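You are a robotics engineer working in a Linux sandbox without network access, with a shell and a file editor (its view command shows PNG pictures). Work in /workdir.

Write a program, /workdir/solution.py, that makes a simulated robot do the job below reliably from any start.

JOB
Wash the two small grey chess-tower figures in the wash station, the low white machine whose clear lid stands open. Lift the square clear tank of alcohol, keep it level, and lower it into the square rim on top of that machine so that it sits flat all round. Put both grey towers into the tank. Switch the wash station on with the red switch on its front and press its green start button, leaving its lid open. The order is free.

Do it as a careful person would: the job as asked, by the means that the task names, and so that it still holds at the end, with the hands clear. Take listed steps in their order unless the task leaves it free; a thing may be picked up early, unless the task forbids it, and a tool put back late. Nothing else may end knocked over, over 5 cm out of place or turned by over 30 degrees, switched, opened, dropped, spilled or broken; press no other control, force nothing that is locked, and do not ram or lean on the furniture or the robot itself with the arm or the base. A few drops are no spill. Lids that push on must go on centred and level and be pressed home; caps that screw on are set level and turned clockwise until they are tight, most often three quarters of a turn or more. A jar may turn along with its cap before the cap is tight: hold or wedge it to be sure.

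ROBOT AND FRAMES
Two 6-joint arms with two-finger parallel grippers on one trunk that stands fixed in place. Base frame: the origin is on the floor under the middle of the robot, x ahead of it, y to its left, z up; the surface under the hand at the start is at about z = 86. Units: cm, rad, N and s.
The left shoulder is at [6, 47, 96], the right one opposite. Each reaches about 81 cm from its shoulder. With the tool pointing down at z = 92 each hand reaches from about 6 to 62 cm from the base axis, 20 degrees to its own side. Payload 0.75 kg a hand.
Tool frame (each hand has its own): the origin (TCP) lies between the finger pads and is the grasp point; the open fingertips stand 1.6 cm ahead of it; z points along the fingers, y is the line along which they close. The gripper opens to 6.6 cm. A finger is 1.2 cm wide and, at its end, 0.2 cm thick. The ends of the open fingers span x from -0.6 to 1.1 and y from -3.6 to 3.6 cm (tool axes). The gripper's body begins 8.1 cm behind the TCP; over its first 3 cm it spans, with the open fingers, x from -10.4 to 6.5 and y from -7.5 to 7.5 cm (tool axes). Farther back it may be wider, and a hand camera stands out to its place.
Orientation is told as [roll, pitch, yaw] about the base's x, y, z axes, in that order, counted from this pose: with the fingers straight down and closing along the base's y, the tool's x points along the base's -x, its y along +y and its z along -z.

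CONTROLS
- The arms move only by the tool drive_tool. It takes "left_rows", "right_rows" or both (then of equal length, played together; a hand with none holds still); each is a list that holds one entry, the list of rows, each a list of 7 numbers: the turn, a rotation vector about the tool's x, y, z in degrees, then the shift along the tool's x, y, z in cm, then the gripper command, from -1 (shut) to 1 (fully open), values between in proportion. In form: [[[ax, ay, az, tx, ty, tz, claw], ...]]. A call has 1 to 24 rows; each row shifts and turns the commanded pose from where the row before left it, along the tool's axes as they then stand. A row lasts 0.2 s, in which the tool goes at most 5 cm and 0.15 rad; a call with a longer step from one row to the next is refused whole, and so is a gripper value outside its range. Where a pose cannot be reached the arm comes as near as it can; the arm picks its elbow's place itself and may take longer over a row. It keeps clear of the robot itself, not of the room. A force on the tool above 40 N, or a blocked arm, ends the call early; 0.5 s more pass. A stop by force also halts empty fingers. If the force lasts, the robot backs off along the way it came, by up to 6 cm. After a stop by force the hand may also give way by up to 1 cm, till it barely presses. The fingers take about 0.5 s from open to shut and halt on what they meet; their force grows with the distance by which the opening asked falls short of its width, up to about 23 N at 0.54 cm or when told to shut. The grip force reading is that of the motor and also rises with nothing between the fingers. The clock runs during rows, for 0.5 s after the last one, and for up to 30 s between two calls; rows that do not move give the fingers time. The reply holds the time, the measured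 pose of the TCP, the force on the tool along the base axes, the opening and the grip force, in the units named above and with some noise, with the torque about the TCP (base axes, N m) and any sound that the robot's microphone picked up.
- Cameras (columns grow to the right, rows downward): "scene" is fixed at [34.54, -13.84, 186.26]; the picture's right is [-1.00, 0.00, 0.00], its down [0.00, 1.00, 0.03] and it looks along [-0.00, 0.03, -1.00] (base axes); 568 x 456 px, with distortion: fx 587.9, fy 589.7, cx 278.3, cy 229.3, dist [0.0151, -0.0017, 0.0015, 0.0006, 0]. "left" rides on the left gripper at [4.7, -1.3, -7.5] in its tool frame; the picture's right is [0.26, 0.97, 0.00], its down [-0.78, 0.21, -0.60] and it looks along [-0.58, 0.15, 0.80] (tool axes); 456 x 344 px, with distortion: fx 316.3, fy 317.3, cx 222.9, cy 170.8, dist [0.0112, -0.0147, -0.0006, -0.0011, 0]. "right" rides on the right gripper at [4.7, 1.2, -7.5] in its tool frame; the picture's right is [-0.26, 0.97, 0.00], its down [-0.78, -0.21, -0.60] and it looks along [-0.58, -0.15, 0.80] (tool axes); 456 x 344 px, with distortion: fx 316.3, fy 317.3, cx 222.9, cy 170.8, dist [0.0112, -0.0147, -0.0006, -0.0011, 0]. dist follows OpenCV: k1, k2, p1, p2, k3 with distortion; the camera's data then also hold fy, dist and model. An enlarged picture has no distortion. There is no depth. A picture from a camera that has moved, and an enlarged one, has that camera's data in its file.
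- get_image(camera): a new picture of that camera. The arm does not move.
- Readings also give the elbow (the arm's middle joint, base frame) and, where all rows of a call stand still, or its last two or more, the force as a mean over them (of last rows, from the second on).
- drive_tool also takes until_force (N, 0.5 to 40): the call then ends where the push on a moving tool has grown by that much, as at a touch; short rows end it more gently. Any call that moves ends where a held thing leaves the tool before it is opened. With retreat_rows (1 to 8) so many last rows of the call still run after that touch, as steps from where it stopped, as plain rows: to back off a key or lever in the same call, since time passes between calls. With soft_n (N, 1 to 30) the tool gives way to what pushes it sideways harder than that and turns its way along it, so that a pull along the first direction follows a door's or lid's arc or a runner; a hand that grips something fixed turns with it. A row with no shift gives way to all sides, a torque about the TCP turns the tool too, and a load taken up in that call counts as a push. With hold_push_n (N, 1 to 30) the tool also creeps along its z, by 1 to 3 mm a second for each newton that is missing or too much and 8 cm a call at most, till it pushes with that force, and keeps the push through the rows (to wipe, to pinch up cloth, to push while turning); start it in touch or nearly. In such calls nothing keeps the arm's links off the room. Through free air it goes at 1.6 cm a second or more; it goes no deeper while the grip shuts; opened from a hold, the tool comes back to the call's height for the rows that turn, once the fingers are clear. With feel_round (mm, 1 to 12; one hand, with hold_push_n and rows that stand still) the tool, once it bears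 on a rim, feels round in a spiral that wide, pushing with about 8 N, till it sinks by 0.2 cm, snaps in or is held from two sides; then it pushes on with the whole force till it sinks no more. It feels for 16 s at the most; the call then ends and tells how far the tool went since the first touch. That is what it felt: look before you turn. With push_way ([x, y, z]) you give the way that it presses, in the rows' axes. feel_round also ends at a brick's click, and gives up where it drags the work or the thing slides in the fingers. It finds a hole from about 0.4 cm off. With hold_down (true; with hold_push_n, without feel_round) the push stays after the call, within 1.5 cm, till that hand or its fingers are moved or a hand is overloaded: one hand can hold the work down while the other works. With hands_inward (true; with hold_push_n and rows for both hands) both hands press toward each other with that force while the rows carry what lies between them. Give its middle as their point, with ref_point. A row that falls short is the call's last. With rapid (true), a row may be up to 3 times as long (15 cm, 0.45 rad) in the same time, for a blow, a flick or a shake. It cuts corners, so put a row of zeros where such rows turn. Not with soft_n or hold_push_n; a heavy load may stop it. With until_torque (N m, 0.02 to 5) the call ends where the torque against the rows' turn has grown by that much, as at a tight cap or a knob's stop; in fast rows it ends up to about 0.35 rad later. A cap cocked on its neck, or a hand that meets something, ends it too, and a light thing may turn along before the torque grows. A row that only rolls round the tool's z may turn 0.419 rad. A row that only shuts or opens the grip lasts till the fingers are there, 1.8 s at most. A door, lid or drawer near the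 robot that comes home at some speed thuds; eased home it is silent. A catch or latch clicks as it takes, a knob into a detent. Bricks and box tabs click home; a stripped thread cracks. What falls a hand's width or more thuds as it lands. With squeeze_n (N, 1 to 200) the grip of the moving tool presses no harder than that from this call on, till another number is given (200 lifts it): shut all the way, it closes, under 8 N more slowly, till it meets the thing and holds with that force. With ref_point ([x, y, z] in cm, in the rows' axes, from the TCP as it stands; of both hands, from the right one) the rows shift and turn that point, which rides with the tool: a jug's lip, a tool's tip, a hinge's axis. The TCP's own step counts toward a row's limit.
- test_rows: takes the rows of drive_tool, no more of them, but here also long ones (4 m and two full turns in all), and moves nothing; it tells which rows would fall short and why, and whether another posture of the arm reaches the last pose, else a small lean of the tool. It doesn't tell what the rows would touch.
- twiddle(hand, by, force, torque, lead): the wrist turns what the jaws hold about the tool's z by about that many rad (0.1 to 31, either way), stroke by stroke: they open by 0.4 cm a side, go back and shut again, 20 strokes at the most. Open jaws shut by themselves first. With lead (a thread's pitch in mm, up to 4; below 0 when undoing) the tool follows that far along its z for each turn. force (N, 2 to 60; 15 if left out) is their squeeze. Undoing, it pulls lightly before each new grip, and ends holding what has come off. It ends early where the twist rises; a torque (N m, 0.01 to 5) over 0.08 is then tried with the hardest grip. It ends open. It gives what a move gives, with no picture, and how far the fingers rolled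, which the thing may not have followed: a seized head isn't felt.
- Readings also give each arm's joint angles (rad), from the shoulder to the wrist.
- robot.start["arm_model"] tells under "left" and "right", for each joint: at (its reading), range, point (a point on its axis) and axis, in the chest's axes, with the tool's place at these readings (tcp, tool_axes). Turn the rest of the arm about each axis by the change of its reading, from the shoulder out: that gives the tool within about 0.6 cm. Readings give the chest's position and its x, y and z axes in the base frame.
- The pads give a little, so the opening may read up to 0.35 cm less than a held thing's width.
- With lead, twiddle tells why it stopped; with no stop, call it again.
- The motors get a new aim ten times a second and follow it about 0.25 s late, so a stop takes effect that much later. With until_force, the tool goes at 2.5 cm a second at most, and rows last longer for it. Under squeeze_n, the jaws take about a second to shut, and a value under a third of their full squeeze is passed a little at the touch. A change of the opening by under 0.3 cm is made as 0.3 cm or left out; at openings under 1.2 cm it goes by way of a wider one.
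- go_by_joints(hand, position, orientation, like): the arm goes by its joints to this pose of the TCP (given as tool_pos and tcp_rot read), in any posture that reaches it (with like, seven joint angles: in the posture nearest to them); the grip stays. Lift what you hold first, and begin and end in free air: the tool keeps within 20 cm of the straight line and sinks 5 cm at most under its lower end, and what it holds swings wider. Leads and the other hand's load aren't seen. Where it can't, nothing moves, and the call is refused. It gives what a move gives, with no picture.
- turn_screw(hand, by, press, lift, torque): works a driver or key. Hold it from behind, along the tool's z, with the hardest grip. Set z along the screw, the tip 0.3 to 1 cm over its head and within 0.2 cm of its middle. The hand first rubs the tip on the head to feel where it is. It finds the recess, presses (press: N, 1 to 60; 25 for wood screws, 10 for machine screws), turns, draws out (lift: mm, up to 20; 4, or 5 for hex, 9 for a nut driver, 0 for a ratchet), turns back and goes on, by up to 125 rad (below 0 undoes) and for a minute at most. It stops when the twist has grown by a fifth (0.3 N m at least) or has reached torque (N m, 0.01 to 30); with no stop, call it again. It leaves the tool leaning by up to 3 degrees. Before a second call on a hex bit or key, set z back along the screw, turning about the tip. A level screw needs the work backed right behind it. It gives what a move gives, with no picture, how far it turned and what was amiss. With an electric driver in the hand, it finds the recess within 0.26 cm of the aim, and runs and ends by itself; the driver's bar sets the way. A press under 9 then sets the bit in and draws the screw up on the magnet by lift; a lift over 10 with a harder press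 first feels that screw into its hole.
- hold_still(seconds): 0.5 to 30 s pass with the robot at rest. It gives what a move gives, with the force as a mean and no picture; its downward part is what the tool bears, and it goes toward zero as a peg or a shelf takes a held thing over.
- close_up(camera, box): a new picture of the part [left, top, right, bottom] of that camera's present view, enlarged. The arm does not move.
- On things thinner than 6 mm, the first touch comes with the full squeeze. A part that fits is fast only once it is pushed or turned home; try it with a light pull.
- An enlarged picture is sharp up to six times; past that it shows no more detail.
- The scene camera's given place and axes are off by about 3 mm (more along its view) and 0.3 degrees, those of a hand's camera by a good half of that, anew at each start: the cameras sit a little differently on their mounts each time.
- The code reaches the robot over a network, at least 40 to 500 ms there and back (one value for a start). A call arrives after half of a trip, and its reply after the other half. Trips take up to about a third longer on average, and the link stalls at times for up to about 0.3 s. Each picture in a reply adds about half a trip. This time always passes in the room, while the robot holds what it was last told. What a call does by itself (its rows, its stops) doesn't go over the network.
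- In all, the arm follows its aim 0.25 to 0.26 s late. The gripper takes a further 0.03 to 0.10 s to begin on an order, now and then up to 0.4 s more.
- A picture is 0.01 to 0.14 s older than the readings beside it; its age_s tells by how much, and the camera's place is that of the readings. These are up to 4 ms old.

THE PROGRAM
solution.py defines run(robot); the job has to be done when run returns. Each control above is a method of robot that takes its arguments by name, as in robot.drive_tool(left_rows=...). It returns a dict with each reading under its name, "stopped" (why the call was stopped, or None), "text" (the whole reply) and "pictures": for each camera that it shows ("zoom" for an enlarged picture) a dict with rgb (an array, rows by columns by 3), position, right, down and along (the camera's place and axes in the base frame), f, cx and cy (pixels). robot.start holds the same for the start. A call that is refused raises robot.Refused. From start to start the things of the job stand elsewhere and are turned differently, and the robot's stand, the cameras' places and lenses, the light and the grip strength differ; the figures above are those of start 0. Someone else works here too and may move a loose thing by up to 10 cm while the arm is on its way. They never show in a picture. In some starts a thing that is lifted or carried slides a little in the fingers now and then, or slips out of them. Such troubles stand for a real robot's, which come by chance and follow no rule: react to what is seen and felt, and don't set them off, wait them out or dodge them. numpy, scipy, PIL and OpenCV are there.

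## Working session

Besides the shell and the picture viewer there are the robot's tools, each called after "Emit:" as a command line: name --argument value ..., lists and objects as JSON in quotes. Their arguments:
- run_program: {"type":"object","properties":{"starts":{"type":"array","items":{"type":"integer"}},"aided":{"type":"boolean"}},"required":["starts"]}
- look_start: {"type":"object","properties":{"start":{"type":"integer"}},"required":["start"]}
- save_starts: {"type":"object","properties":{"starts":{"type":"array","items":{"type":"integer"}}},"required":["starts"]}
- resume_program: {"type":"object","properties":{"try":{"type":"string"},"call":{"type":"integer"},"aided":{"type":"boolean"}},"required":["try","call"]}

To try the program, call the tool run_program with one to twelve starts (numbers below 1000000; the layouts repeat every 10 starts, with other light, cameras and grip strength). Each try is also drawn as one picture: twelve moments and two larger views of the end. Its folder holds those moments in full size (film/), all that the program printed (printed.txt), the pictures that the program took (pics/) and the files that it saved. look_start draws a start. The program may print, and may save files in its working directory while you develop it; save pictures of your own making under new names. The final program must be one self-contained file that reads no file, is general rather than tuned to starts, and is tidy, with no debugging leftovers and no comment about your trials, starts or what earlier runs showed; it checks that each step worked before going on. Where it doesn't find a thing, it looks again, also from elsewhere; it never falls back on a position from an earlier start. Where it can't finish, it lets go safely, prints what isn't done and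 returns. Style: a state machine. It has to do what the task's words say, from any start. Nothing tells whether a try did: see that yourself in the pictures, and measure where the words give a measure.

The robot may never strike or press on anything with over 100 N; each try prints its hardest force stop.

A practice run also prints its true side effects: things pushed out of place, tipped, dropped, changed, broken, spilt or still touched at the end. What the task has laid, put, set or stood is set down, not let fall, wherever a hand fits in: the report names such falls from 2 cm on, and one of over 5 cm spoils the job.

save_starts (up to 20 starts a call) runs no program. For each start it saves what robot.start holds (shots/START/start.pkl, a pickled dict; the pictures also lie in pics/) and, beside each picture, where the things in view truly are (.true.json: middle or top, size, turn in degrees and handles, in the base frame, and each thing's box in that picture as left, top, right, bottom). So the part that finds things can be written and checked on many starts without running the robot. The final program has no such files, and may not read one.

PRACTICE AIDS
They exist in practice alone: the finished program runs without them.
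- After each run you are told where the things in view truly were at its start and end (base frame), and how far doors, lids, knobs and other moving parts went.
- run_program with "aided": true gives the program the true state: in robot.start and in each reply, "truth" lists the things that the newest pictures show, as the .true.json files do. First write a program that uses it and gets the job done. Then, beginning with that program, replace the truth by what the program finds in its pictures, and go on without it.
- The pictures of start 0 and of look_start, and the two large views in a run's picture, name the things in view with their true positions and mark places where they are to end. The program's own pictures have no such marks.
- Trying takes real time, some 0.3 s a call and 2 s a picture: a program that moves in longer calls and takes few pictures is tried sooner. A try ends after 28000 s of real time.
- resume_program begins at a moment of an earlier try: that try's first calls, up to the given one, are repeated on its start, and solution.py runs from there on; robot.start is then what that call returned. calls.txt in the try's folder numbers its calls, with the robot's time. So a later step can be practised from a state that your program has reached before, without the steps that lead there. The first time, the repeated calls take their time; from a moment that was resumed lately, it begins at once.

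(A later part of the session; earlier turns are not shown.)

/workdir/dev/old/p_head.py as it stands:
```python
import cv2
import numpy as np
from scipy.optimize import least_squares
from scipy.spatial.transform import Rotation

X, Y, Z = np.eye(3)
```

```bash
cd /workdir/dev; ls -la; wc -l p_*.py
```

```text
total 76636
drwxr-xr-x 3 agent agent     4096 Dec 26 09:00 .
drwxr-xr-x 7 agent agent     4096 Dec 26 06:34 ..
-rw-r--r-- 1 agent agent     1138 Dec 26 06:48 a1.py
-rw-r--r-- 1 agent agent      701 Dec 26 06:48 a2.py
-rw-r--r-- 1 agent agent     1944 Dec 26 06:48 a3.py
-rw-r--r-- 1 agent agent      490 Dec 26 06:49 a4.py
-rw-r--r-- 1 agent agent     1106 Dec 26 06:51 a5.py
-rw-r--r-- 1 agent agent     1016 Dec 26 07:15 a6.py
-rw-r--r-- 1 agent agent      951 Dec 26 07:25 b1.py
-rw-r--r-- 1 agent agent      896 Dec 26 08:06 b2.py
-rw-r--r-- 1 agent agent      670 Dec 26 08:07 b3.py
-rw-r--r-- 1 agent agent     1870 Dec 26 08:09 b4.py
-rw-r--r-- 1 agent agent     2040 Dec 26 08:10 b4b.py
-rw-r--r-- 1 agent agent      726 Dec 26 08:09 b5.py
-rw-r--r-- 1 agent agent     1190 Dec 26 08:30 c1.py
-rw-r--r-- 1 agent agent      713 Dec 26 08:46 c10.py
-rw-r--r-- 1 agent agent     1086 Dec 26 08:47 c11.py
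-rw-r--r-- 1 agent agent      464 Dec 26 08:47 c12.py
-rw-r--r-- 1 agent agent      497 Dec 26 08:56 c13.py
-rw-r--r-- 1 agent agent     1469 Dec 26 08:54 c14.py
-rw-r--r-- 1 agent agent      458 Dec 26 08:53 c15.py
-rw-r--r-- 1 agent agent     1394 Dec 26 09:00 c16.py
-rw-r--r-- 1 agent agent      849 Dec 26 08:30 c2.py
-rw-r--r-- 1 agent agent      546 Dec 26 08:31 c3.py
-rw-r--r-- 1 agent agent     1277 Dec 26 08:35 c4.py
-rw-r--r-- 1 agent agent     1266 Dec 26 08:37 c5.py
-rw-r--r-- 1 agent agent     1228 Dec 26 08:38 c6.py
-rw-r--r-- 1 agent agent     1021 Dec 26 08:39 c7.py
-rw-r--r-- 1 agent agent     1319 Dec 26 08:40 c8.py
-rw-r--r-- 1 agent agent      685 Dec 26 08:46 c9.py
-rw-r--r-- 1 agent agent     2985 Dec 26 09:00 dv.py
-rw-r--r-- 1 agent agent     1132 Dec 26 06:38 e1.py
-rw-r--r-- 1 agent agent     1168 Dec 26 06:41 e2.py
-rw-r--r-- 1 agent agent     1338 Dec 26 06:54 e3.py
-rw-r--r-- 1 agent agent     1416 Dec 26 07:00 e4.py
-rw-r--r-- 1 agent agent     2908 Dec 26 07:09 e5.py
-rw-r--r-- 1 agent agent     8301 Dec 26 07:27 e6.py
-rw-r--r-- 1 agent agent      879 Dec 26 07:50 e7.py
-rw-r--r-- 1 agent agent      276 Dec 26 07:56 e8.py
-rw-r--r-- 1 agent agent     7069 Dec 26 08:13 e9.py
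-rw-r--r-- 1 agent agent   429819 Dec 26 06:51 fits.pkl
-rw-r--r-- 1 agent agent     1095 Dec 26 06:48 kin0.py
-rw-r--r-- 1 agent agent     2330 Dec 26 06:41 lib0.py
-rw-r--r-- 1 agent agent  2365101 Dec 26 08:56 m.png
-rw-r--r-- 1 agent agent  1779512 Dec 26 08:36 m1.png
-rw-r--r-- 1 agent agent     1086 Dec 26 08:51 mkrim.py
-rw-r--r-- 1 agent agent      779 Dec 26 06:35 mont.py
drwxr-xr-x 2 agent agent     4096 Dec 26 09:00 old
-rw-r--r-- 1 agent agent    13438 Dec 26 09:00 p_arm.py
-rw-r--r-- 1 agent agent     8023 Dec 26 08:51 p_edge.py
-rw-r--r-- 1 agent agent     6270 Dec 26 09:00 p_geom.py
-rw-r--r-- 1 agent agent      165 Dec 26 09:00 p_head.py
-rw-r--r-- 1 agent agent     2423 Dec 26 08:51 p_panel.py
-rw-r--r-- 1 agent agent     5370 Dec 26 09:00 p_plan.py
-rw-r--r-- 1 agent agent     1673 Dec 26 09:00 p_room.py
-rw-r--r-- 1 agent agent     8815 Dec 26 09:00 p_scene.py
-rw-r--r-- 1 agent agent     2467 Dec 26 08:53 p_station.py
-rw-r--r-- 1 agent agent     2355 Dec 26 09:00 p_tank.py
-rw-r--r-- 1 agent agent     1498 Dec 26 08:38 pf.pkl
-rw-r--r-- 1 agent agent 65850822 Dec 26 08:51 rim.pkl
-rw-r--r-- 1 agent agent  2244259 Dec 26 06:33 scenes0.png
-rw-r--r-- 1 agent agent  2361851 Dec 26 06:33 scenes1.png
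-rw-r--r-- 1 agent agent  2345229 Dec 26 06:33 scenes2.png
-rw-r--r-- 1 agent agent   793847 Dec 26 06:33 scenes3.png
-rw-r--r-- 1 agent agent     1154 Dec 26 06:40 v0.py
-rw-r--r-- 1 agent agent     3840 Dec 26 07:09 x_arm.py
-rw-r--r-- 1 agent agent     2857 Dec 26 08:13 x_base.py
-rw-r--r-- 1 agent agent     1689 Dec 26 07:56 x_log.py
  280 p_arm.py
  154 p_edge.py
  168 p_geom.py
    8 p_head.py
   54 p_panel.py
   97 p_plan.py
   48 p_room.py
  181 p_scene.py
   56 p_station.py
   64 p_tank.py
 1110 total
```

```bash
cd /workdir/dev; cat p_head.py p_geom.py p_edge.py
```

```text
from collections import Counter

import cv2
import numpy as np
from scipy.linalg import block_diag
from scipy.spatial.transform import Rotation

X, Y, Z = np.eye(3)


# ---------------------------------------------------------------- geometry

def unit(v):
    return v / np.linalg.norm(v, axis=-1, keepdims=True)


def turn(rotvec):
    """Rotation matrices of rotation vectors."""
    rotvec = np.asarray(rotvec, float)
    return Rotation.from_rotvec(rotvec.reshape(-1, 3)).as_matrix().reshape(rotvec.shape + (3,))


def about(axis, degrees):
    return turn(np.radians(degrees)[..., None] * axis)


def rotvec_of(matrix):
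    return Rotation.from_matrix(matrix.reshape(-1, 3, 3)).as_rotvec().reshape(matrix.shape[:-1])


def rotated(R, v):
    return (R @ v[..., None])[..., 0]


def wrapped(angle, period):
    return (angle + period / 2) % period - period / 2


def grid(*axes):
    """All combinations of the given values, one per row."""
    return np.stack(np.meshgrid(*axes, indexing="ij"), -1).reshape(-1, len(axes)).astype(float)


class Pose:
    """A rigid frame, or an array of them: origin p (cm) and axes R (columns)."""

    def __init__(self, p=(0, 0, 0), R=np.eye(3)):
        shape = np.broadcast_shapes(np.shape(p)[:-1], np.shape(R)[:-2])
        self.p = np.broadcast_to(p, shape + (3,)).astype(float)
        self.R = np.broadcast_to(R, shape + (3, 3)).astype(float)

    def __getitem__(self, index):
        return Pose(self.p[index], self.R[index])

    def __matmul__(self, other):
        return Pose(rotated(self.R, other.p) + self.p, self.R @ other.R)

    def __call__(self, points):
        turned = np.asarray(points, float) @ self.R.swapaxes(-1, -2)
        return turned + (self.p if np.ndim(points) == 1 else self.p[..., None, :])

    def inv(self):
        back = self.R.swapaxes(-1, -2)
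        return Pose(-rotated(back, self.p), back)

    def shifted(self, by):
        return Pose(self.p + by, self.R)

    def nudged(self, x, pivot=None):
        """Turned by x[3:] about pivot (default: the origin) and shifted by x[:3], in the parent's axes."""
        pivot = self.p if pivot is None else pivot
        W = turn(x[..., 3:])
        return Pose(rotated(W, self.p - pivot) + pivot + x[..., :3], W @ self.R)

    def minus(self, other):
        """The nudge that takes other here."""
        return np.concatenate([self.p - other.p, rotvec_of(self.R @ other.R.swapaxes(-1, -2))], -1)

    @property
    def yaw(self):
        return np.degrees(np.arctan2(self.R[..., 1, 0], self.R[..., 0, 0]))

    @property
    def tilt(self):
        return np.degrees(np.arccos(np.clip(self.R[..., 2, 2], -1, 1)))


class Box:
    """A box between two corners in the frame of pose."""

    def __init__(self, pose, low, high):
        self.pose, self.low, self.high = pose, np.array(low, float), np.array(high, float)

    def distance(self, points):
        """Negative inside."""
        local = self.pose.inv()(points)
        beyond = np.maximum(self.low - local, local - self.high)
        return np.linalg.norm(np.maximum(beyond, 0), axis=-1) + np.minimum(beyond.max(-1), 0)

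    def corners(self):
        return self.pose(grid(*zip(self.low, self.high)))

    def skin(self, spacing):
        """Points spread over the faces."""
        points = grid(*(np.linspace(a, b, int(np.ceil((b - a) / spacing)) + 1) for a, b in zip(self.low, self.high)))
        return self.pose(points[((points == self.low) | (points == self.high)).any(1)])


class View:
    """A picture with its camera."""

    def __init__(self, picture):
        self.rgb = np.asarray(picture["rgb"], np.float32)
        axes = np.array([picture["right"], picture["down"], picture["along"]]).T
        self.pose = Pose(picture["position"], Rotation.from_matrix(axes).as_matrix())
        self.f = np.array([picture["f"], picture.get("fy", picture["f"])])
        self.c = np.array([picture["cx"], picture["cy"]])
        self.dist = np.array(picture.get("dist", np.zeros(5)), float)
        self.size = np.array(self.rgb.shape[1::-1])
        self.free = np.ones(self.rgb.shape[:2], np.uint8)

    def distort(self, n):
        k1, k2, p1, p2, _ = self.dist
        x, y = n[..., 0], n[..., 1]
        r = np.minimum(x * x + y * y, 1.5)
        g = 1 + k1 * r + k2 * r * r
        return np.stack([x * g + 2 * p1 * x * y + p2 * (r + 2 * x * x),
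                         y * g + p1 * (r + 2 * y * y) + 2 * p2 * x * y], -1)

    def pixels(self, local):
        """Pixels of points given in the camera's own axes."""
        n = np.clip(local[..., :2] / np.maximum(local[..., 2:], 0.3), -20, 20)
        return self.distort(n) * self.f + self.c

    def project(self, points):
        return self.pixels(self.pose.inv()(points))

    def rays(self, pixels):
        n = (np.asarray(pixels, float) - self.c) / self.f
        n = 2 * n - self.distort(n)
        return unit(np.concatenate([n, np.ones_like(n[..., :1])], -1)) @ self.pose.R.T

    def on_plane(self, pixels, z):
        d = self.rays(pixels)
        return self.pose.p + d * (z - self.pose.p[2]) / d[..., 2:]

    def sample(self, image, pixels, outside=0):
        flat = np.asarray(pixels, np.float32).reshape(-1, 1, 2)
        columns = 1024
        padded = np.resize(flat, (-(-len(flat) // columns) * columns, 1, 2)).reshape(-1, columns, 2)
        values = cv2.remap(image, padded, None, cv2.INTER_LINEAR, borderValue=outside)
        return values.reshape(-1, *image.shape[2:])[:len(flat)].reshape(pixels.shape[:-1] + image.shape[2:])

    def sees(self, pixels):
        return self.sample(self.free, pixels) > 0

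    def scale_at(self, point):
        """Pixels per cm."""
        return self.f[0] / np.linalg.norm(point - self.pose.p)

    def box_round(self, points):
        pixels = self.project(points)
        low = np.clip(pixels.min(0), 0, self.size - 30)
        return [int(edge) for edge in (*low, *np.clip(pixels.max(0), low + 30, self.size))]

    def hide(self, points, margin=0):
        """Marks the outline of these points (base frame) as hidden."""
        hull = cv2.convexHull(np.int32(self.project(points)))
        cv2.fillConvexPoly(self.free, hull, 0)
        if margin:
            cv2.polylines(self.free, [hull], True, 0, int(2 * margin))


def photo(robot, camera, box=None):
    reply = robot.close_up(camera=camera, box=box) if box else robot.get_image(camera=camera)
    return View(reply["pictures"]["zoom" if box else camera])


# ---------------------------------------------------------------- fitting edge models to pictures

class Edges:
    """Points on a model's edges, each with its edge's direction and the side on which the picture is brighter."""

    def __init__(self):
        self.points, self.along, self.bright = np.zeros((3, 0, 3))

    def add(self, points, along, bright, keep=True):
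        points, along, bright, keep = np.broadcast_arrays(points, along, bright, np.reshape(keep, (-1, 1)))
        keep = keep[:, 0]
        self.points = np.vstack([self.points, points[keep]])
        self.along = np.vstack([self.along, unit(along[keep])])
        self.bright = np.vstack([self.bright, unit(bright[keep])])
        return self

    def line(self, middle, half, bright, count=24, keep=None):
        points = np.linspace(middle - half, middle + half, count)
        return self.add(points, half, bright, keep(points) if keep else True)

    def past(self, box, eye):
        """Those that the box does not screen from eye."""
        way = self.points[:, None] + unit(eye - self.points)[:, None] * np.arange(0.8, 25, 0.5)[:, None]
        return Edges().add(self.points, self.along, self.bright, box.distance(way).min(1) > 0)

    def seen(self, view, pose):
        """Pixels of the points and unit normals toward the bright side, for the model at pose."""
        pixels = view.project(pose(self.points))
        t = unit(view.project(pose(self.points + 0.05 * self.along)) - pixels + 1e-9)
        normals = np.stack([-t[:, 1], t[:, 0]], -1)
        side = view.project(pose(self.points + 0.05 * self.bright)) - pixels
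        return pixels, normals * np.where((side * normals).sum(1) < 0, -1, 1)[:, None]


def outline(pieces, eye, count=70):
    """The outline, seen from eye, of a dark body made of convex pieces (each given by points on its skin)."""
    points = np.vstack(pieces)
    axes = Rotation.align_vectors([points.mean(0) - eye], [Z])[0].as_matrix()
    local = (points - eye) @ axes
    flat = local[:, :2] / local[:, 2:]
    scale = 480 / np.ptp(flat, axis=0).max()
    corner = flat.min(0) - 10 / scale
    dots = (flat - corner) * scale
    mask = np.zeros((500, 500), np.uint8)
    for piece in np.split(dots, np.cumsum([len(p) for p in pieces])[:-1]):
        cv2.fillConvexPoly(mask, cv2.convexHull(np.int32(piece + 0.5)), 1)
    border = max(cv2.findContours(mask, cv2.RETR_EXTERNAL, cv2.CHAIN_APPROX_NONE)[0], key=len)[:, 0]
    k = np.linspace(0, len(border), count, endpoint=False).astype(int)
    along = np.c_[border[(k + 8) % len(border)] - border[k - 8], np.zeros(count)]
    depth = local[np.linalg.norm(border[k, None] - dots, axis=-1).argmin(1), 2:]
    lifted = eye + depth * np.c_[border[k] / scale + corner, np.ones(count)] @ axes.T
    return Edges().add(lifted, along @ axes.T, np.cross(Z, along) @ axes.T)


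def blurred(image, sigma):
    return cv2.GaussianBlur(image, (0, 0), sigma)


def spread_of(xy, z, tilt, yaw):
    """How far a pose may be off, from cm and degrees."""
    return np.r_[xy, xy, z, np.radians([tilt, tilt, yaw])]


class Sight:
    """A model as one picture shows it. model gives its Edges for an eye; a rise of clear in image is a sure edge.
    frame tells how the model rides on the pose that is sought."""

    def __init__(self, view, image, model, clear, frame=lambda pose: pose):
        self.view, self.image, self.model, self.clear, self.frame = view, image, model, clear, frame

    def edges(self, pose):
        """The edges, their pixels and their normals."""
        edges = self.model(self.frame(pose).inv()(self.view.pose.p))
        return edges, *edges.seen(self.view, self.frame(pose))

    def contrast(self, pose, poses, span, unseen=0.3):
        """From -1 to 1 for each of the poses near pose: how the image rises across the edges, span pixels each way."""
        view, soft = self.view, blurred(self.image, span / 2)
        edges, _, normals = self.edges(pose)
        pixels = view.pixels((view.pose.inv() @ self.frame(poses))(edges.points))
        a, b = pixels + span * normals, pixels - span * normals
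        step = np.clip((view.sample(soft, a) - view.sample(soft, b)) / self.clear, -1, 1)
        return np.where(view.sees(a) & view.sees(b), step, unseen).mean(-1)

    def locate(self, pose, reach):
        """Finds, for each edge point, the steepest rise within reach pixels of it."""
        self.found, pixels, self.normals = self.edges(pose)
        steps = np.arange(-reach - 1.5, reach + 1.51, 0.25)
        probes = pixels[:, None] + self.normals[:, None] * steps[:, None]
        t = np.stack([self.normals[:, 1], -self.normals[:, 0]], -1)[:, None]
        profile = np.mean([self.view.sample(self.image, probes + k * t) for k in (-3, -1.5, 0, 1.5, 3)], 0)
        slope, steps = profile[:, 4:] - profile[:, :-4], steps[2:-2]
        peaks = (slope >= np.roll(slope, 1, 1)) & (slope >= np.roll(slope, -1, 1)) & (np.abs(steps) <= reach)
        k = (peaks * slope * (1 - 0.6 * (steps / reach) ** 2)).argmax(1)[:, None]
        rows = np.arange(len(pixels))[:, None]
        near = np.clip(k + np.arange(-4, 5), 0, len(steps) - 1)
        mass = np.maximum(slope[rows, near] - 0.7 * slope[rows, k], 0) + 1e-9
        self.pixels = pixels + self.normals * ((mass * steps[near]).sum(1) / mass.sum(1))[:, None]
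        self.visible = self.view.sees(probes[:, 0]) & self.view.sees(probes[:, -1])
        self.weight = np.clip((peaks * slope)[rows, k][:, 0] / self.clear - 0.3, 0, 1) * self.visible

    def misses(self, poses):
        return ((self.view.project(self.frame(poses)(self.found.points)) - self.pixels) * self.normals).sum(-1)


def search(sights, pose, spread, pivot, spans, seed):
    """A shrinking random search for the pose with the most contrast."""
    rng = np.random.default_rng(seed)
    mean, cov = np.zeros(6), np.eye(6)
    for span in np.repeat(spans, 2):
        x = rng.multivariate_normal(mean, cov, 400)
        score = np.mean([sight.contrast(pose, pose.nudged(x * spread, pivot), span) for sight in sights], 0)
        best = x[np.argsort(0.004 * (x ** 2).sum(1) - score)[:30]]
        mean, cov = best.mean(0), 1.5 * np.cov(best.T) + 0.1 * cov
    return pose.nudged(mean * spread, pivot)


class Fit:
    """Least squares on the edges found near a model's, held to a prior pose by its spread about pivot."""

    def __init__(self, sights, pose, prior, spread, pivot, reaches):
        x = pose.minus(prior)
        x[:3] = pose.p - prior.nudged(x * [0, 0, 0, 1, 1, 1], pivot).p
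        for reach in reaches:
            for sight in sights:
                sight.locate(pose, reach)
            weight = np.concatenate([sight.weight for sight in sights])
            for _ in range(4):
                trials = prior.nudged(x + 1e-4 * np.eye(7, 6, -1), pivot)
                misses = np.hstack([sight.misses(trials) for sight in sights])
                slopes = (misses[1:] - misses[0]) / 1e-4
                w = weight / (1 + (misses[0] / (0.3 * reach)) ** 2) ** 2 / 4
                stiffness = slopes * w @ slopes.T + np.diag(spread ** -2.0)
                x = x - np.linalg.solve(stiffness, slopes @ (w * misses[0]) + x / spread ** 2)
            pose = prior.nudged(x, pivot)
        self.pose, self.miss, self.doubt = pose, misses[0], np.linalg.inv(stiffness)
        self.sights = sights
        self.visible = np.concatenate([sight.visible for sight in sights])
        self.hit = (weight > 0.5) & (np.abs(self.miss) < reaches[-1] / 2)
        self.share = self.hit.sum() / max(self.visible.sum(), 1)


def best_fit(rough, sights, guess, spread, pivot, spans, reaches, enough=0.9, tries=4):
    """The best of some fits, each from a coarse search in the rough sights."""
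    best = None
    for seed in range(tries):
        fit = Fit(sights, search(rough, guess, spread, pivot, spans, seed), guess, 2 * spread, pivot, reaches)
        if best is None or fit.hit.sum() > best.hit.sum():
            best = fit
        if best.share > enough:
            break
    return best
```

```bash
cd /workdir/dev; cat p_station.py p_arm.py
```

```text
# ---------------------------------------------------------------- the wash station
# Its frame: origin in the middle of the seat, x from front to back, z up.

BODY_HALF, BODY_HEIGHT = 10.5, 6.0
ROUND_RADIUS, ROUND_LEVEL = 1.55, -1.15
RIM_OUT, RIM_IN, RIM_HEIGHT = 7.08, 6.71, 1.2
PANEL_FRONT, PANEL_HALF, PANEL_TOP = 10.72, 9.68, -1.25
SIDES = [X, Y, -X, -Y]


def station_outline(eye):
    """The white body's outline as seen from eye."""
    def past_the_rim(points):
        crossing = points + (eye - points) * ((RIM_HEIGHT - points[:, 2]) / (eye[2] - points[:, 2]))[:, None]
        return np.abs(crossing[:, :2]).max(1) > RIM_OUT + 0.6

    edges = Edges()
    for out in SIDES:
        half = np.cross(Z, out) * (BODY_HALF - 1.6)
        if eye @ out < BODY_HALF:
            axis = out * (BODY_HALF - ROUND_RADIUS) + Z * ROUND_LEVEL
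            u, v = (eye - axis) @ out, (eye - axis) @ Z
            angle = np.arctan2(v, u) - np.arccos(ROUND_RADIUS / np.hypot(u, v))
            normal = out * np.cos(angle) + Z * np.sin(angle)
            edges.line(axis + ROUND_RADIUS * normal, half, -normal, keep=past_the_rim)
        elif out[0] < 0:
            edges.line(out * PANEL_FRONT + Z * PANEL_TOP, half, Z)
            for side in (Y, -Y) * int(-eye[0] - PANEL_FRONT > 0.25 * eye[2]):
                edges.line(out * PANEL_FRONT + side * PANEL_HALF + Z * (PANEL_TOP - 1.5), Z, side, 5)
    return edges


def station_edges(eye):
    """The outline and the edges of the rim's bright top."""
    edges = station_outline(eye)
    for out in SIDES:
        half = np.cross(Z, out) * (RIM_IN - 0.5)
        outside = eye @ out > RIM_OUT
        if outside:
            edges.line(out * RIM_OUT + Z * RIM_HEIGHT, half, -out)
        if not outside or eye @ out - RIM_OUT < 0.7 * eye[2]:
            edges.line(out * RIM_IN + Z * RIM_HEIGHT, half, out)
    return edges


def fit_station(view, guess, spread, pivot, scale=1.0, screen=None):
    """screen is a box, in the station's frame, that hides a part of it."""
    def shown(model):
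        return lambda eye: model(eye).past(screen, eye) if screen else model(eye)

    white = view.rgb[..., 1:].mean(2)
    rough = [Sight(view, np.log(view.rgb[..., 2] + 12), shown(station_outline), 0.35)]
    fine = Sight(view, blurred(white / np.percentile(white, 98), 0.7), shown(station_edges), 0.012)
    return best_fit(rough, [fine], guess, spread, pivot, scale * np.array([20, 12, 7, 4, 2.5]), (6, 4, 3, 2, 2))


# ---------------------------------------------------------------- the arms

DOWN = np.diag([-1.0, 1.0, -1.0])
JOINTS = [0, 1, 3, 4, 5, 6]
FULL_GAP, FINGERTIP = 6.6, 1.6
HAND_PARTS = [Box(Pose(), (-3.0, -7.5, -11.0), (3.0, 7.5, -8.1)),      # the fingers' rail
              Box(Pose(), (-10.4, -2.5, -13.0), (-3.0, 2.5, -8.1)),    # the bracket
              Box(Pose(), (3.0, -2.5, -10.0), (6.5, 2.5, -7.0))]       # the camera
HAND_SKIN = np.vstack([part.skin(2.6) for part in HAND_PARTS])
LINK_RADIUS = 3.8
NOTHING = np.zeros((0, 3))


class Trouble(Exception):
    """A step could not be done as planned."""


def finger_points(gap, side):
    """Points on the edges of one finger (tool axes); it tapers from the rail to its tip."""
    s, x, y = grid(np.linspace(0, 1, 7), (-1, 1), (0, 1)).T
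    return np.c_[0.25 * (1 - s) + x * (0.8 + 1.2 * s), side * (gap / 2 + y * (0.3 + 3.7 * s)), FINGERTIP - 8.6 * s]


def hide_fingers(view, tool, gap):
    """Masks the fingers in a picture of their own hand's camera."""
    for side in (1, -1):
        points = finger_points(gap, side)
        view.hide(tool(np.vstack([points[points[:, 2] > -5], (1.5, side * (gap / 2 + 6), -1.5)])), 0.03 * view.f[0])


class Chain:
    """The kinematics of one arm: waist, shoulder, elbow and a three-joint wrist."""

    def __init__(self, start, side):
        model = start["arm_model"][side]
        chest = Pose(start["chest position"], Rotation.from_matrix(np.array(start["chest axes"]).T).as_matrix())
        self.rest = np.array(model["at"])[JOINTS]
        self.low, self.high = np.array(model["range"])[JOINTS].T
        self.points = chest(np.array(model["point"])[JOINTS])
        self.axes = unit(np.array(model["axis"])[JOINTS] @ chest.R.T)
        self.tool = chest @ Pose(model["tcp"], Rotation.from_matrix(np.array(model["tool_axes"]).T).as_matrix())
        self.shoulder, self.elbow, self.wrist = self.points[[1, 2, 4]]
        self.upper, self.fore = np.linalg.norm([self.elbow - self.shoulder, self.wrist - self.elbow], axis=1)

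    def links(self, q):
        """How each link has moved from where the model shows it."""
        frames = [Pose()]
        for k, (point, axis) in enumerate(zip(self.points, self.axes)):
            W = turn(axis * (q[..., k, None] - self.rest[k]))
            frames.append(frames[-1] @ Pose(point - W @ point, W))
        return frames[1:]

    def forward(self, q):
        return self.links(q)[-1] @ self.tool

    def bones(self, q):
        """Points along the middle of the links, from the shoulder to the hand."""
        links = self.links(q)
        return np.concatenate([links[1](np.linspace(self.shoulder, self.elbow, 6)),
                               links[2](np.linspace(self.elbow, self.wrist, 11)),
                               links[5](np.linspace(self.wrist, self.tool(-12 * Z), 4))], -2)

    def span(self, pose):
        """From the shoulder to the wrist."""
        return pose(self.tool.inv()(self.wrist)) - self.shoulder

    def slack(self, pose):
        """How far the arm is from being stretched straight."""
        return self.upper + self.fore - np.linalg.norm(self.span(pose), axis=-1)

    def bends(self, span):
        a, b, d = self.upper, self.fore, np.linalg.norm(span, axis=-1)
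        at_shoulder = np.arccos(np.clip((a * a + d * d - b * b) / (2 * a * d), -1, 1))
        at_elbow = np.arccos(np.clip((a * a + b * b - d * d) / (2 * a * b), -1, 1))
        heading, rise = np.arctan2(span[..., 1], span[..., 0]), np.arcsin(span[..., 2] / d)
        return np.stack([self.axes[0, 2] * heading, -rise - at_shoulder, -at_elbow], -1)

    def solve(self, pose):
        """Joint angles for a pose, with the elbow up."""
        q = np.broadcast_to(self.rest, pose.p.shape[:-1] + (6,)).copy()
        q[..., :3] += self.bends(self.span(pose)) - self.bends(self.wrist - self.shoulder)
        roll, pitch = self.axes[3:5]
        basis = np.c_[roll, pitch, np.cross(roll, pitch)]
        M = basis.T @ (self.links(q)[2].inv() @ pose @ self.tool.inv()).R @ turn(pitch * self.rest[4]) @ basis
        q[..., 3] += np.arctan2(M[..., 1, 0], -M[..., 2, 0])
        q[..., 4] = np.arccos(np.clip(M[..., 0, 0], -1, 1))
        q[..., 5] += np.arctan2(M[..., 0, 1], M[..., 0, 2])
        return wrapped(q, 2 * np.pi)

    def leeway(self, q):
        """How far (rad) the joints are from their ends, and the wrist from being straight."""
        return np.minimum(np.minimum(q - self.low, self.high - q).min(-1), q[..., 4] - 0.3)


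def between(a, b, step, degrees):
    """Evenly spaced poses after a, up to b."""
    d = b.minus(a)
    n = int(max(1, np.ceil(np.linalg.norm(d[:3]) / step), np.ceil(np.degrees(np.linalg.norm(d[3:])) / degrees)))
    return [a.nudged(d * k / n) for k in range(1, n + 1)]


class Drift:
    """The nudge from the motors' reading of the tool to its true pose, learnt from sightings: a Gaussian process
    over the arm's postures, made of offsets in the joints, the base and the tool, of sag, and of a local rest."""

    JOINT_DOUBT = np.radians([1, 1, 1.5, 4, 3, 2.5])
    LOCAL_DOUBT = np.diag(spread_of(0.35, 0.35, 1.2, 1.2) ** 2)
    LEAST_DOUBT = np.diag(spread_of(0.15, 0.15, 0.5, 0.5) ** 2)

    def __init__(self, chain):
        self.chain = chain
        self.postures, self.errors, self.doubts = [], [], []

    def causes(self, q):
        """A column for each cause: the nudge that a likely amount of it makes."""
        links = self.chain.links(q)
        tool = links[-1] @ self.chain.tool
        columns = []
        for link, point, axis, doubt in zip(links, self.chain.points, self.chain.axes, self.JOINT_DOUBT):
            axis = link.R @ axis
            columns.append(doubt * np.concatenate([np.cross(axis, tool.p - link(point)), axis], -1))
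        columns += [0.5 * column * column[..., 2:3] for column in columns[1:3]]
        shifts = [1.0 * axis + 0 * tool.p for axis in (X, Y, Z)] + [0.4 * tool.R[..., k] for k in range(3)]
        return np.stack(columns + [np.concatenate([shift, 0 * shift], -1) for shift in shifts], -1)

    def kinship(self, q):
        """The covariance of the error at q with those at the postures of the sightings."""
        apart = (q[..., None, :] - self.postures)[..., :5] / 0.45
        local = np.exp(-0.5 * (apart ** 2).sum(-1))[..., None, :, None] * self.LOCAL_DOUBT[:, None]
        return self.causes(q) @ self.seen_causes.T + local.reshape(*q.shape, -1)

    def learn(self, q, error, doubt):
        self.postures.append(q)
        self.errors.append(error)
        self.doubts.append(doubt + self.LEAST_DOUBT)
        postures = np.array(self.postures)
        self.seen_causes = np.vstack(self.causes(postures))
        self.weights = np.linalg.solve(np.vstack(self.kinship(postures)) + block_diag(*self.doubts), np.hstack(self.errors))

    def at(self, q):
        return self.kinship(q) @ self.weights if self.postures else 0 * q


class Arm:
    """One arm. Its methods take true poses in the base frame; reading and aim are in the motors' terms."""

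    def __init__(self, robot, side, room):
        self.robot, self.side, self.room = robot, side, room
        self.chain = Chain(robot.start, side)
        self.drift = Drift(self.chain)
        self.opening = FULL_GAP
        self.load = NOTHING
        self.take(robot.start)
        self.aim = self.reading
        self.camera = View(robot.start["pictures"][side])
        self.camera.pose = self.reading.inv() @ self.camera.pose

    def take(self, reply):
        turned = Rotation.from_euler("xyz", reply[self.side + "_tcp_rot"]).as_matrix()
        self.reading = Pose(reply[self.side + "_tool_pos"], turned @ DOWN)
        self.q = np.array(reply[self.side + "_joint angles"])[JOINTS]
        self.gap = reply[self.side + "_finger_gap"]
        self.heard = str(reply.get("heard", ""))

    @property
    def pose(self):
        return self.reading.nudged(self.drift.at(self.q))

    def posture(self, poses):
        return self.chain.solve(poses.nudged(-self.drift.at(self.chain.solve(poses))))

    def look(self, points=None):
        """A picture of the hand's camera, enlarged round the points if there are any."""
        pose = self.pose
        view = photo(self.robot, self.side, None if points is None else self.camera.box_round(pose.inv()(points)))
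        view.pose = pose @ self.reading.inv() @ view.pose
        hide_fingers(view, pose, self.gap)
        return view

    def looking(self, eye, target, pixel=(225, 150)):
        """The tool's pose that puts the camera at eye, with the target at that pixel."""
        toward = unit(target - eye)
        R = Rotation.align_vectors([toward, unit(np.cross(Z, toward))], [self.camera.rays(pixel), Y], [np.inf, 1])[0]
        return Pose(eye - R.apply(self.camera.pose.p), R.as_matrix())

    def learn(self, known, fit):
        """Learns the drift from a fit, made about the TCP, of a thing whose pose is known."""
        self.drift.learn(self.q, (known @ fit.pose.inv() @ self.pose).minus(self.reading), fit.doubt)

    def hide(self, view):
        """Masks the arm in another camera's picture."""
        pose, bones = self.pose, self.chain.bones(self.q)
        for part in [part.corners() for part in HAND_PARTS] + [finger_points(self.gap, side) for side in (1, -1)]:
            view.hide(pose(part), 0.8 * view.scale_at(pose.p))
        for ends in zip(bones, bones[1:]):
            view.hide((np.array(ends)[:, None] + 4.5 * np.r_[np.eye(3), -np.eye(3)]).reshape(-1, 3))

    def clearance(self, q, gap=None, ignore=()):
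        """The least distance of the arm, the hand and its load from the room's things."""
        gap = max(self.opening, self.gap) if gap is None else gap
        error = self.drift.at(q)
        points = np.vstack([HAND_SKIN, finger_points(gap, 1), finger_points(gap, -1), self.load])
        hand = self.room.distance(self.chain.forward(q).nudged(error)(points), ignore).min(-1)
        links = self.room.distance(self.chain.bones(q) + 0.7 * error[..., None, :3], ignore).min(-1)
        return np.minimum(hand, links - LINK_RADIUS)

    def drive(self, aims):
        """Plays commanded poses. Tells whether they all ran."""
        claw = float(np.clip(2 * self.opening / FULL_GAP - 1, -1, 1))
        for first in range(0, len(aims), 24):
            rows = []
            for aim in aims[first:first + 24]:
                step, self.aim = self.aim.inv() @ aim, aim
                rows.append([*np.degrees(rotvec_of(step.R)).tolist(), *step.p.tolist(), claw])
            reply = self.robot.drive_tool(**{self.side + "_rows": [rows]})
            self.take(reply)
            if reply["stopped"] or "out of reach" in reply["text"]:
                self.aim = self.reading
                return False
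        return True

    def push(self, nudge, step=1.0, degrees=3.0):
        """Moves the command on a straight line, by a nudge or a shift."""
        nudge = np.r_[nudge, np.zeros(6 - len(nudge))]
        return self.drive(between(self.aim, self.aim.nudged(nudge), step, degrees))

    def miss(self, goal):
        return np.linalg.norm(goal.minus(self.pose) * [1, 1, 0.7, 10, 10, 10])

    def reach(self, goal, within=0.2, tries=4, **pace):
        """Goes straight to goal and makes up for the soft joints' lag. Tells whether it came near."""
        for _ in range(tries):
            if self.miss(goal) < within or not self.push(goal.minus(self.pose), **pace):
                break
        return self.miss(goal) < max(0.8, 2 * within)

    def back_off(self, distance):
        self.push(-distance * self.pose.R[:, 2], 1.5)

    def set_fingers(self, opening):
        self.opening = opening
        self.drive([self.aim] * 3)

    def route(self, goal):
        """Joint angles along the flattest arc to goal that keeps clear of the room."""
        a, b = self.chain.solve(self.reading), self.posture(goal)
        s = np.linspace(0, 1, 33)[:, None]
        bows = grid((0, -0.3, 0.3), (0, -0.15, -0.3, -0.5, -0.8), (0, -0.3, 0.3, 0.6), (0,), (0, -0.5), (0,))
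        ends = self.clearance(np.array([a, b]))
        wanted = np.minimum(3.0, np.minimum(ends[0] + 8 * s[:, 0], ends[1] + 8 * (1 - s[:, 0])) - 0.2)
        best, best_spare = None, -np.inf
        for bow in sorted(bows, key=np.linalg.norm):
            q = np.clip(a + (b - a) * s + bow * np.sin(np.pi * s), self.chain.low + 0.03, self.chain.high - 0.03)
            slack = self.chain.slack(self.chain.forward(q))
            if slack.min() < min(slack[0], slack[-1], 8) - 0.5:
                continue
            spare = (self.clearance(q) - wanted).min()
            if spare > best_spare:
                best, best_spare = q, spare
            if spare >= 0:
                break
        if best_spare < -1.5:
            raise Trouble(f"the {self.side} arm has no free way")
        return best

    def travel(self, goal):
        """Goes to goal through free air."""
        for _ in range(3):
            aims, last = [], self.aim
            poses = self.chain.forward(self.route(goal))
            for k in range(1, 33):
                ahead = poses[min(k + 1, 32)].minus(last)
                if k == 32 or np.linalg.norm(ahead[:3]) > 3.0 or np.linalg.norm(ahead[3:]) > 0.13:
                    aims += between(last, poses[k], 3.0, 7.5)
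                    last = poses[k]
            if self.drive(aims):
                return
        raise Trouble(f"the {self.side} arm is held up on its way")
```

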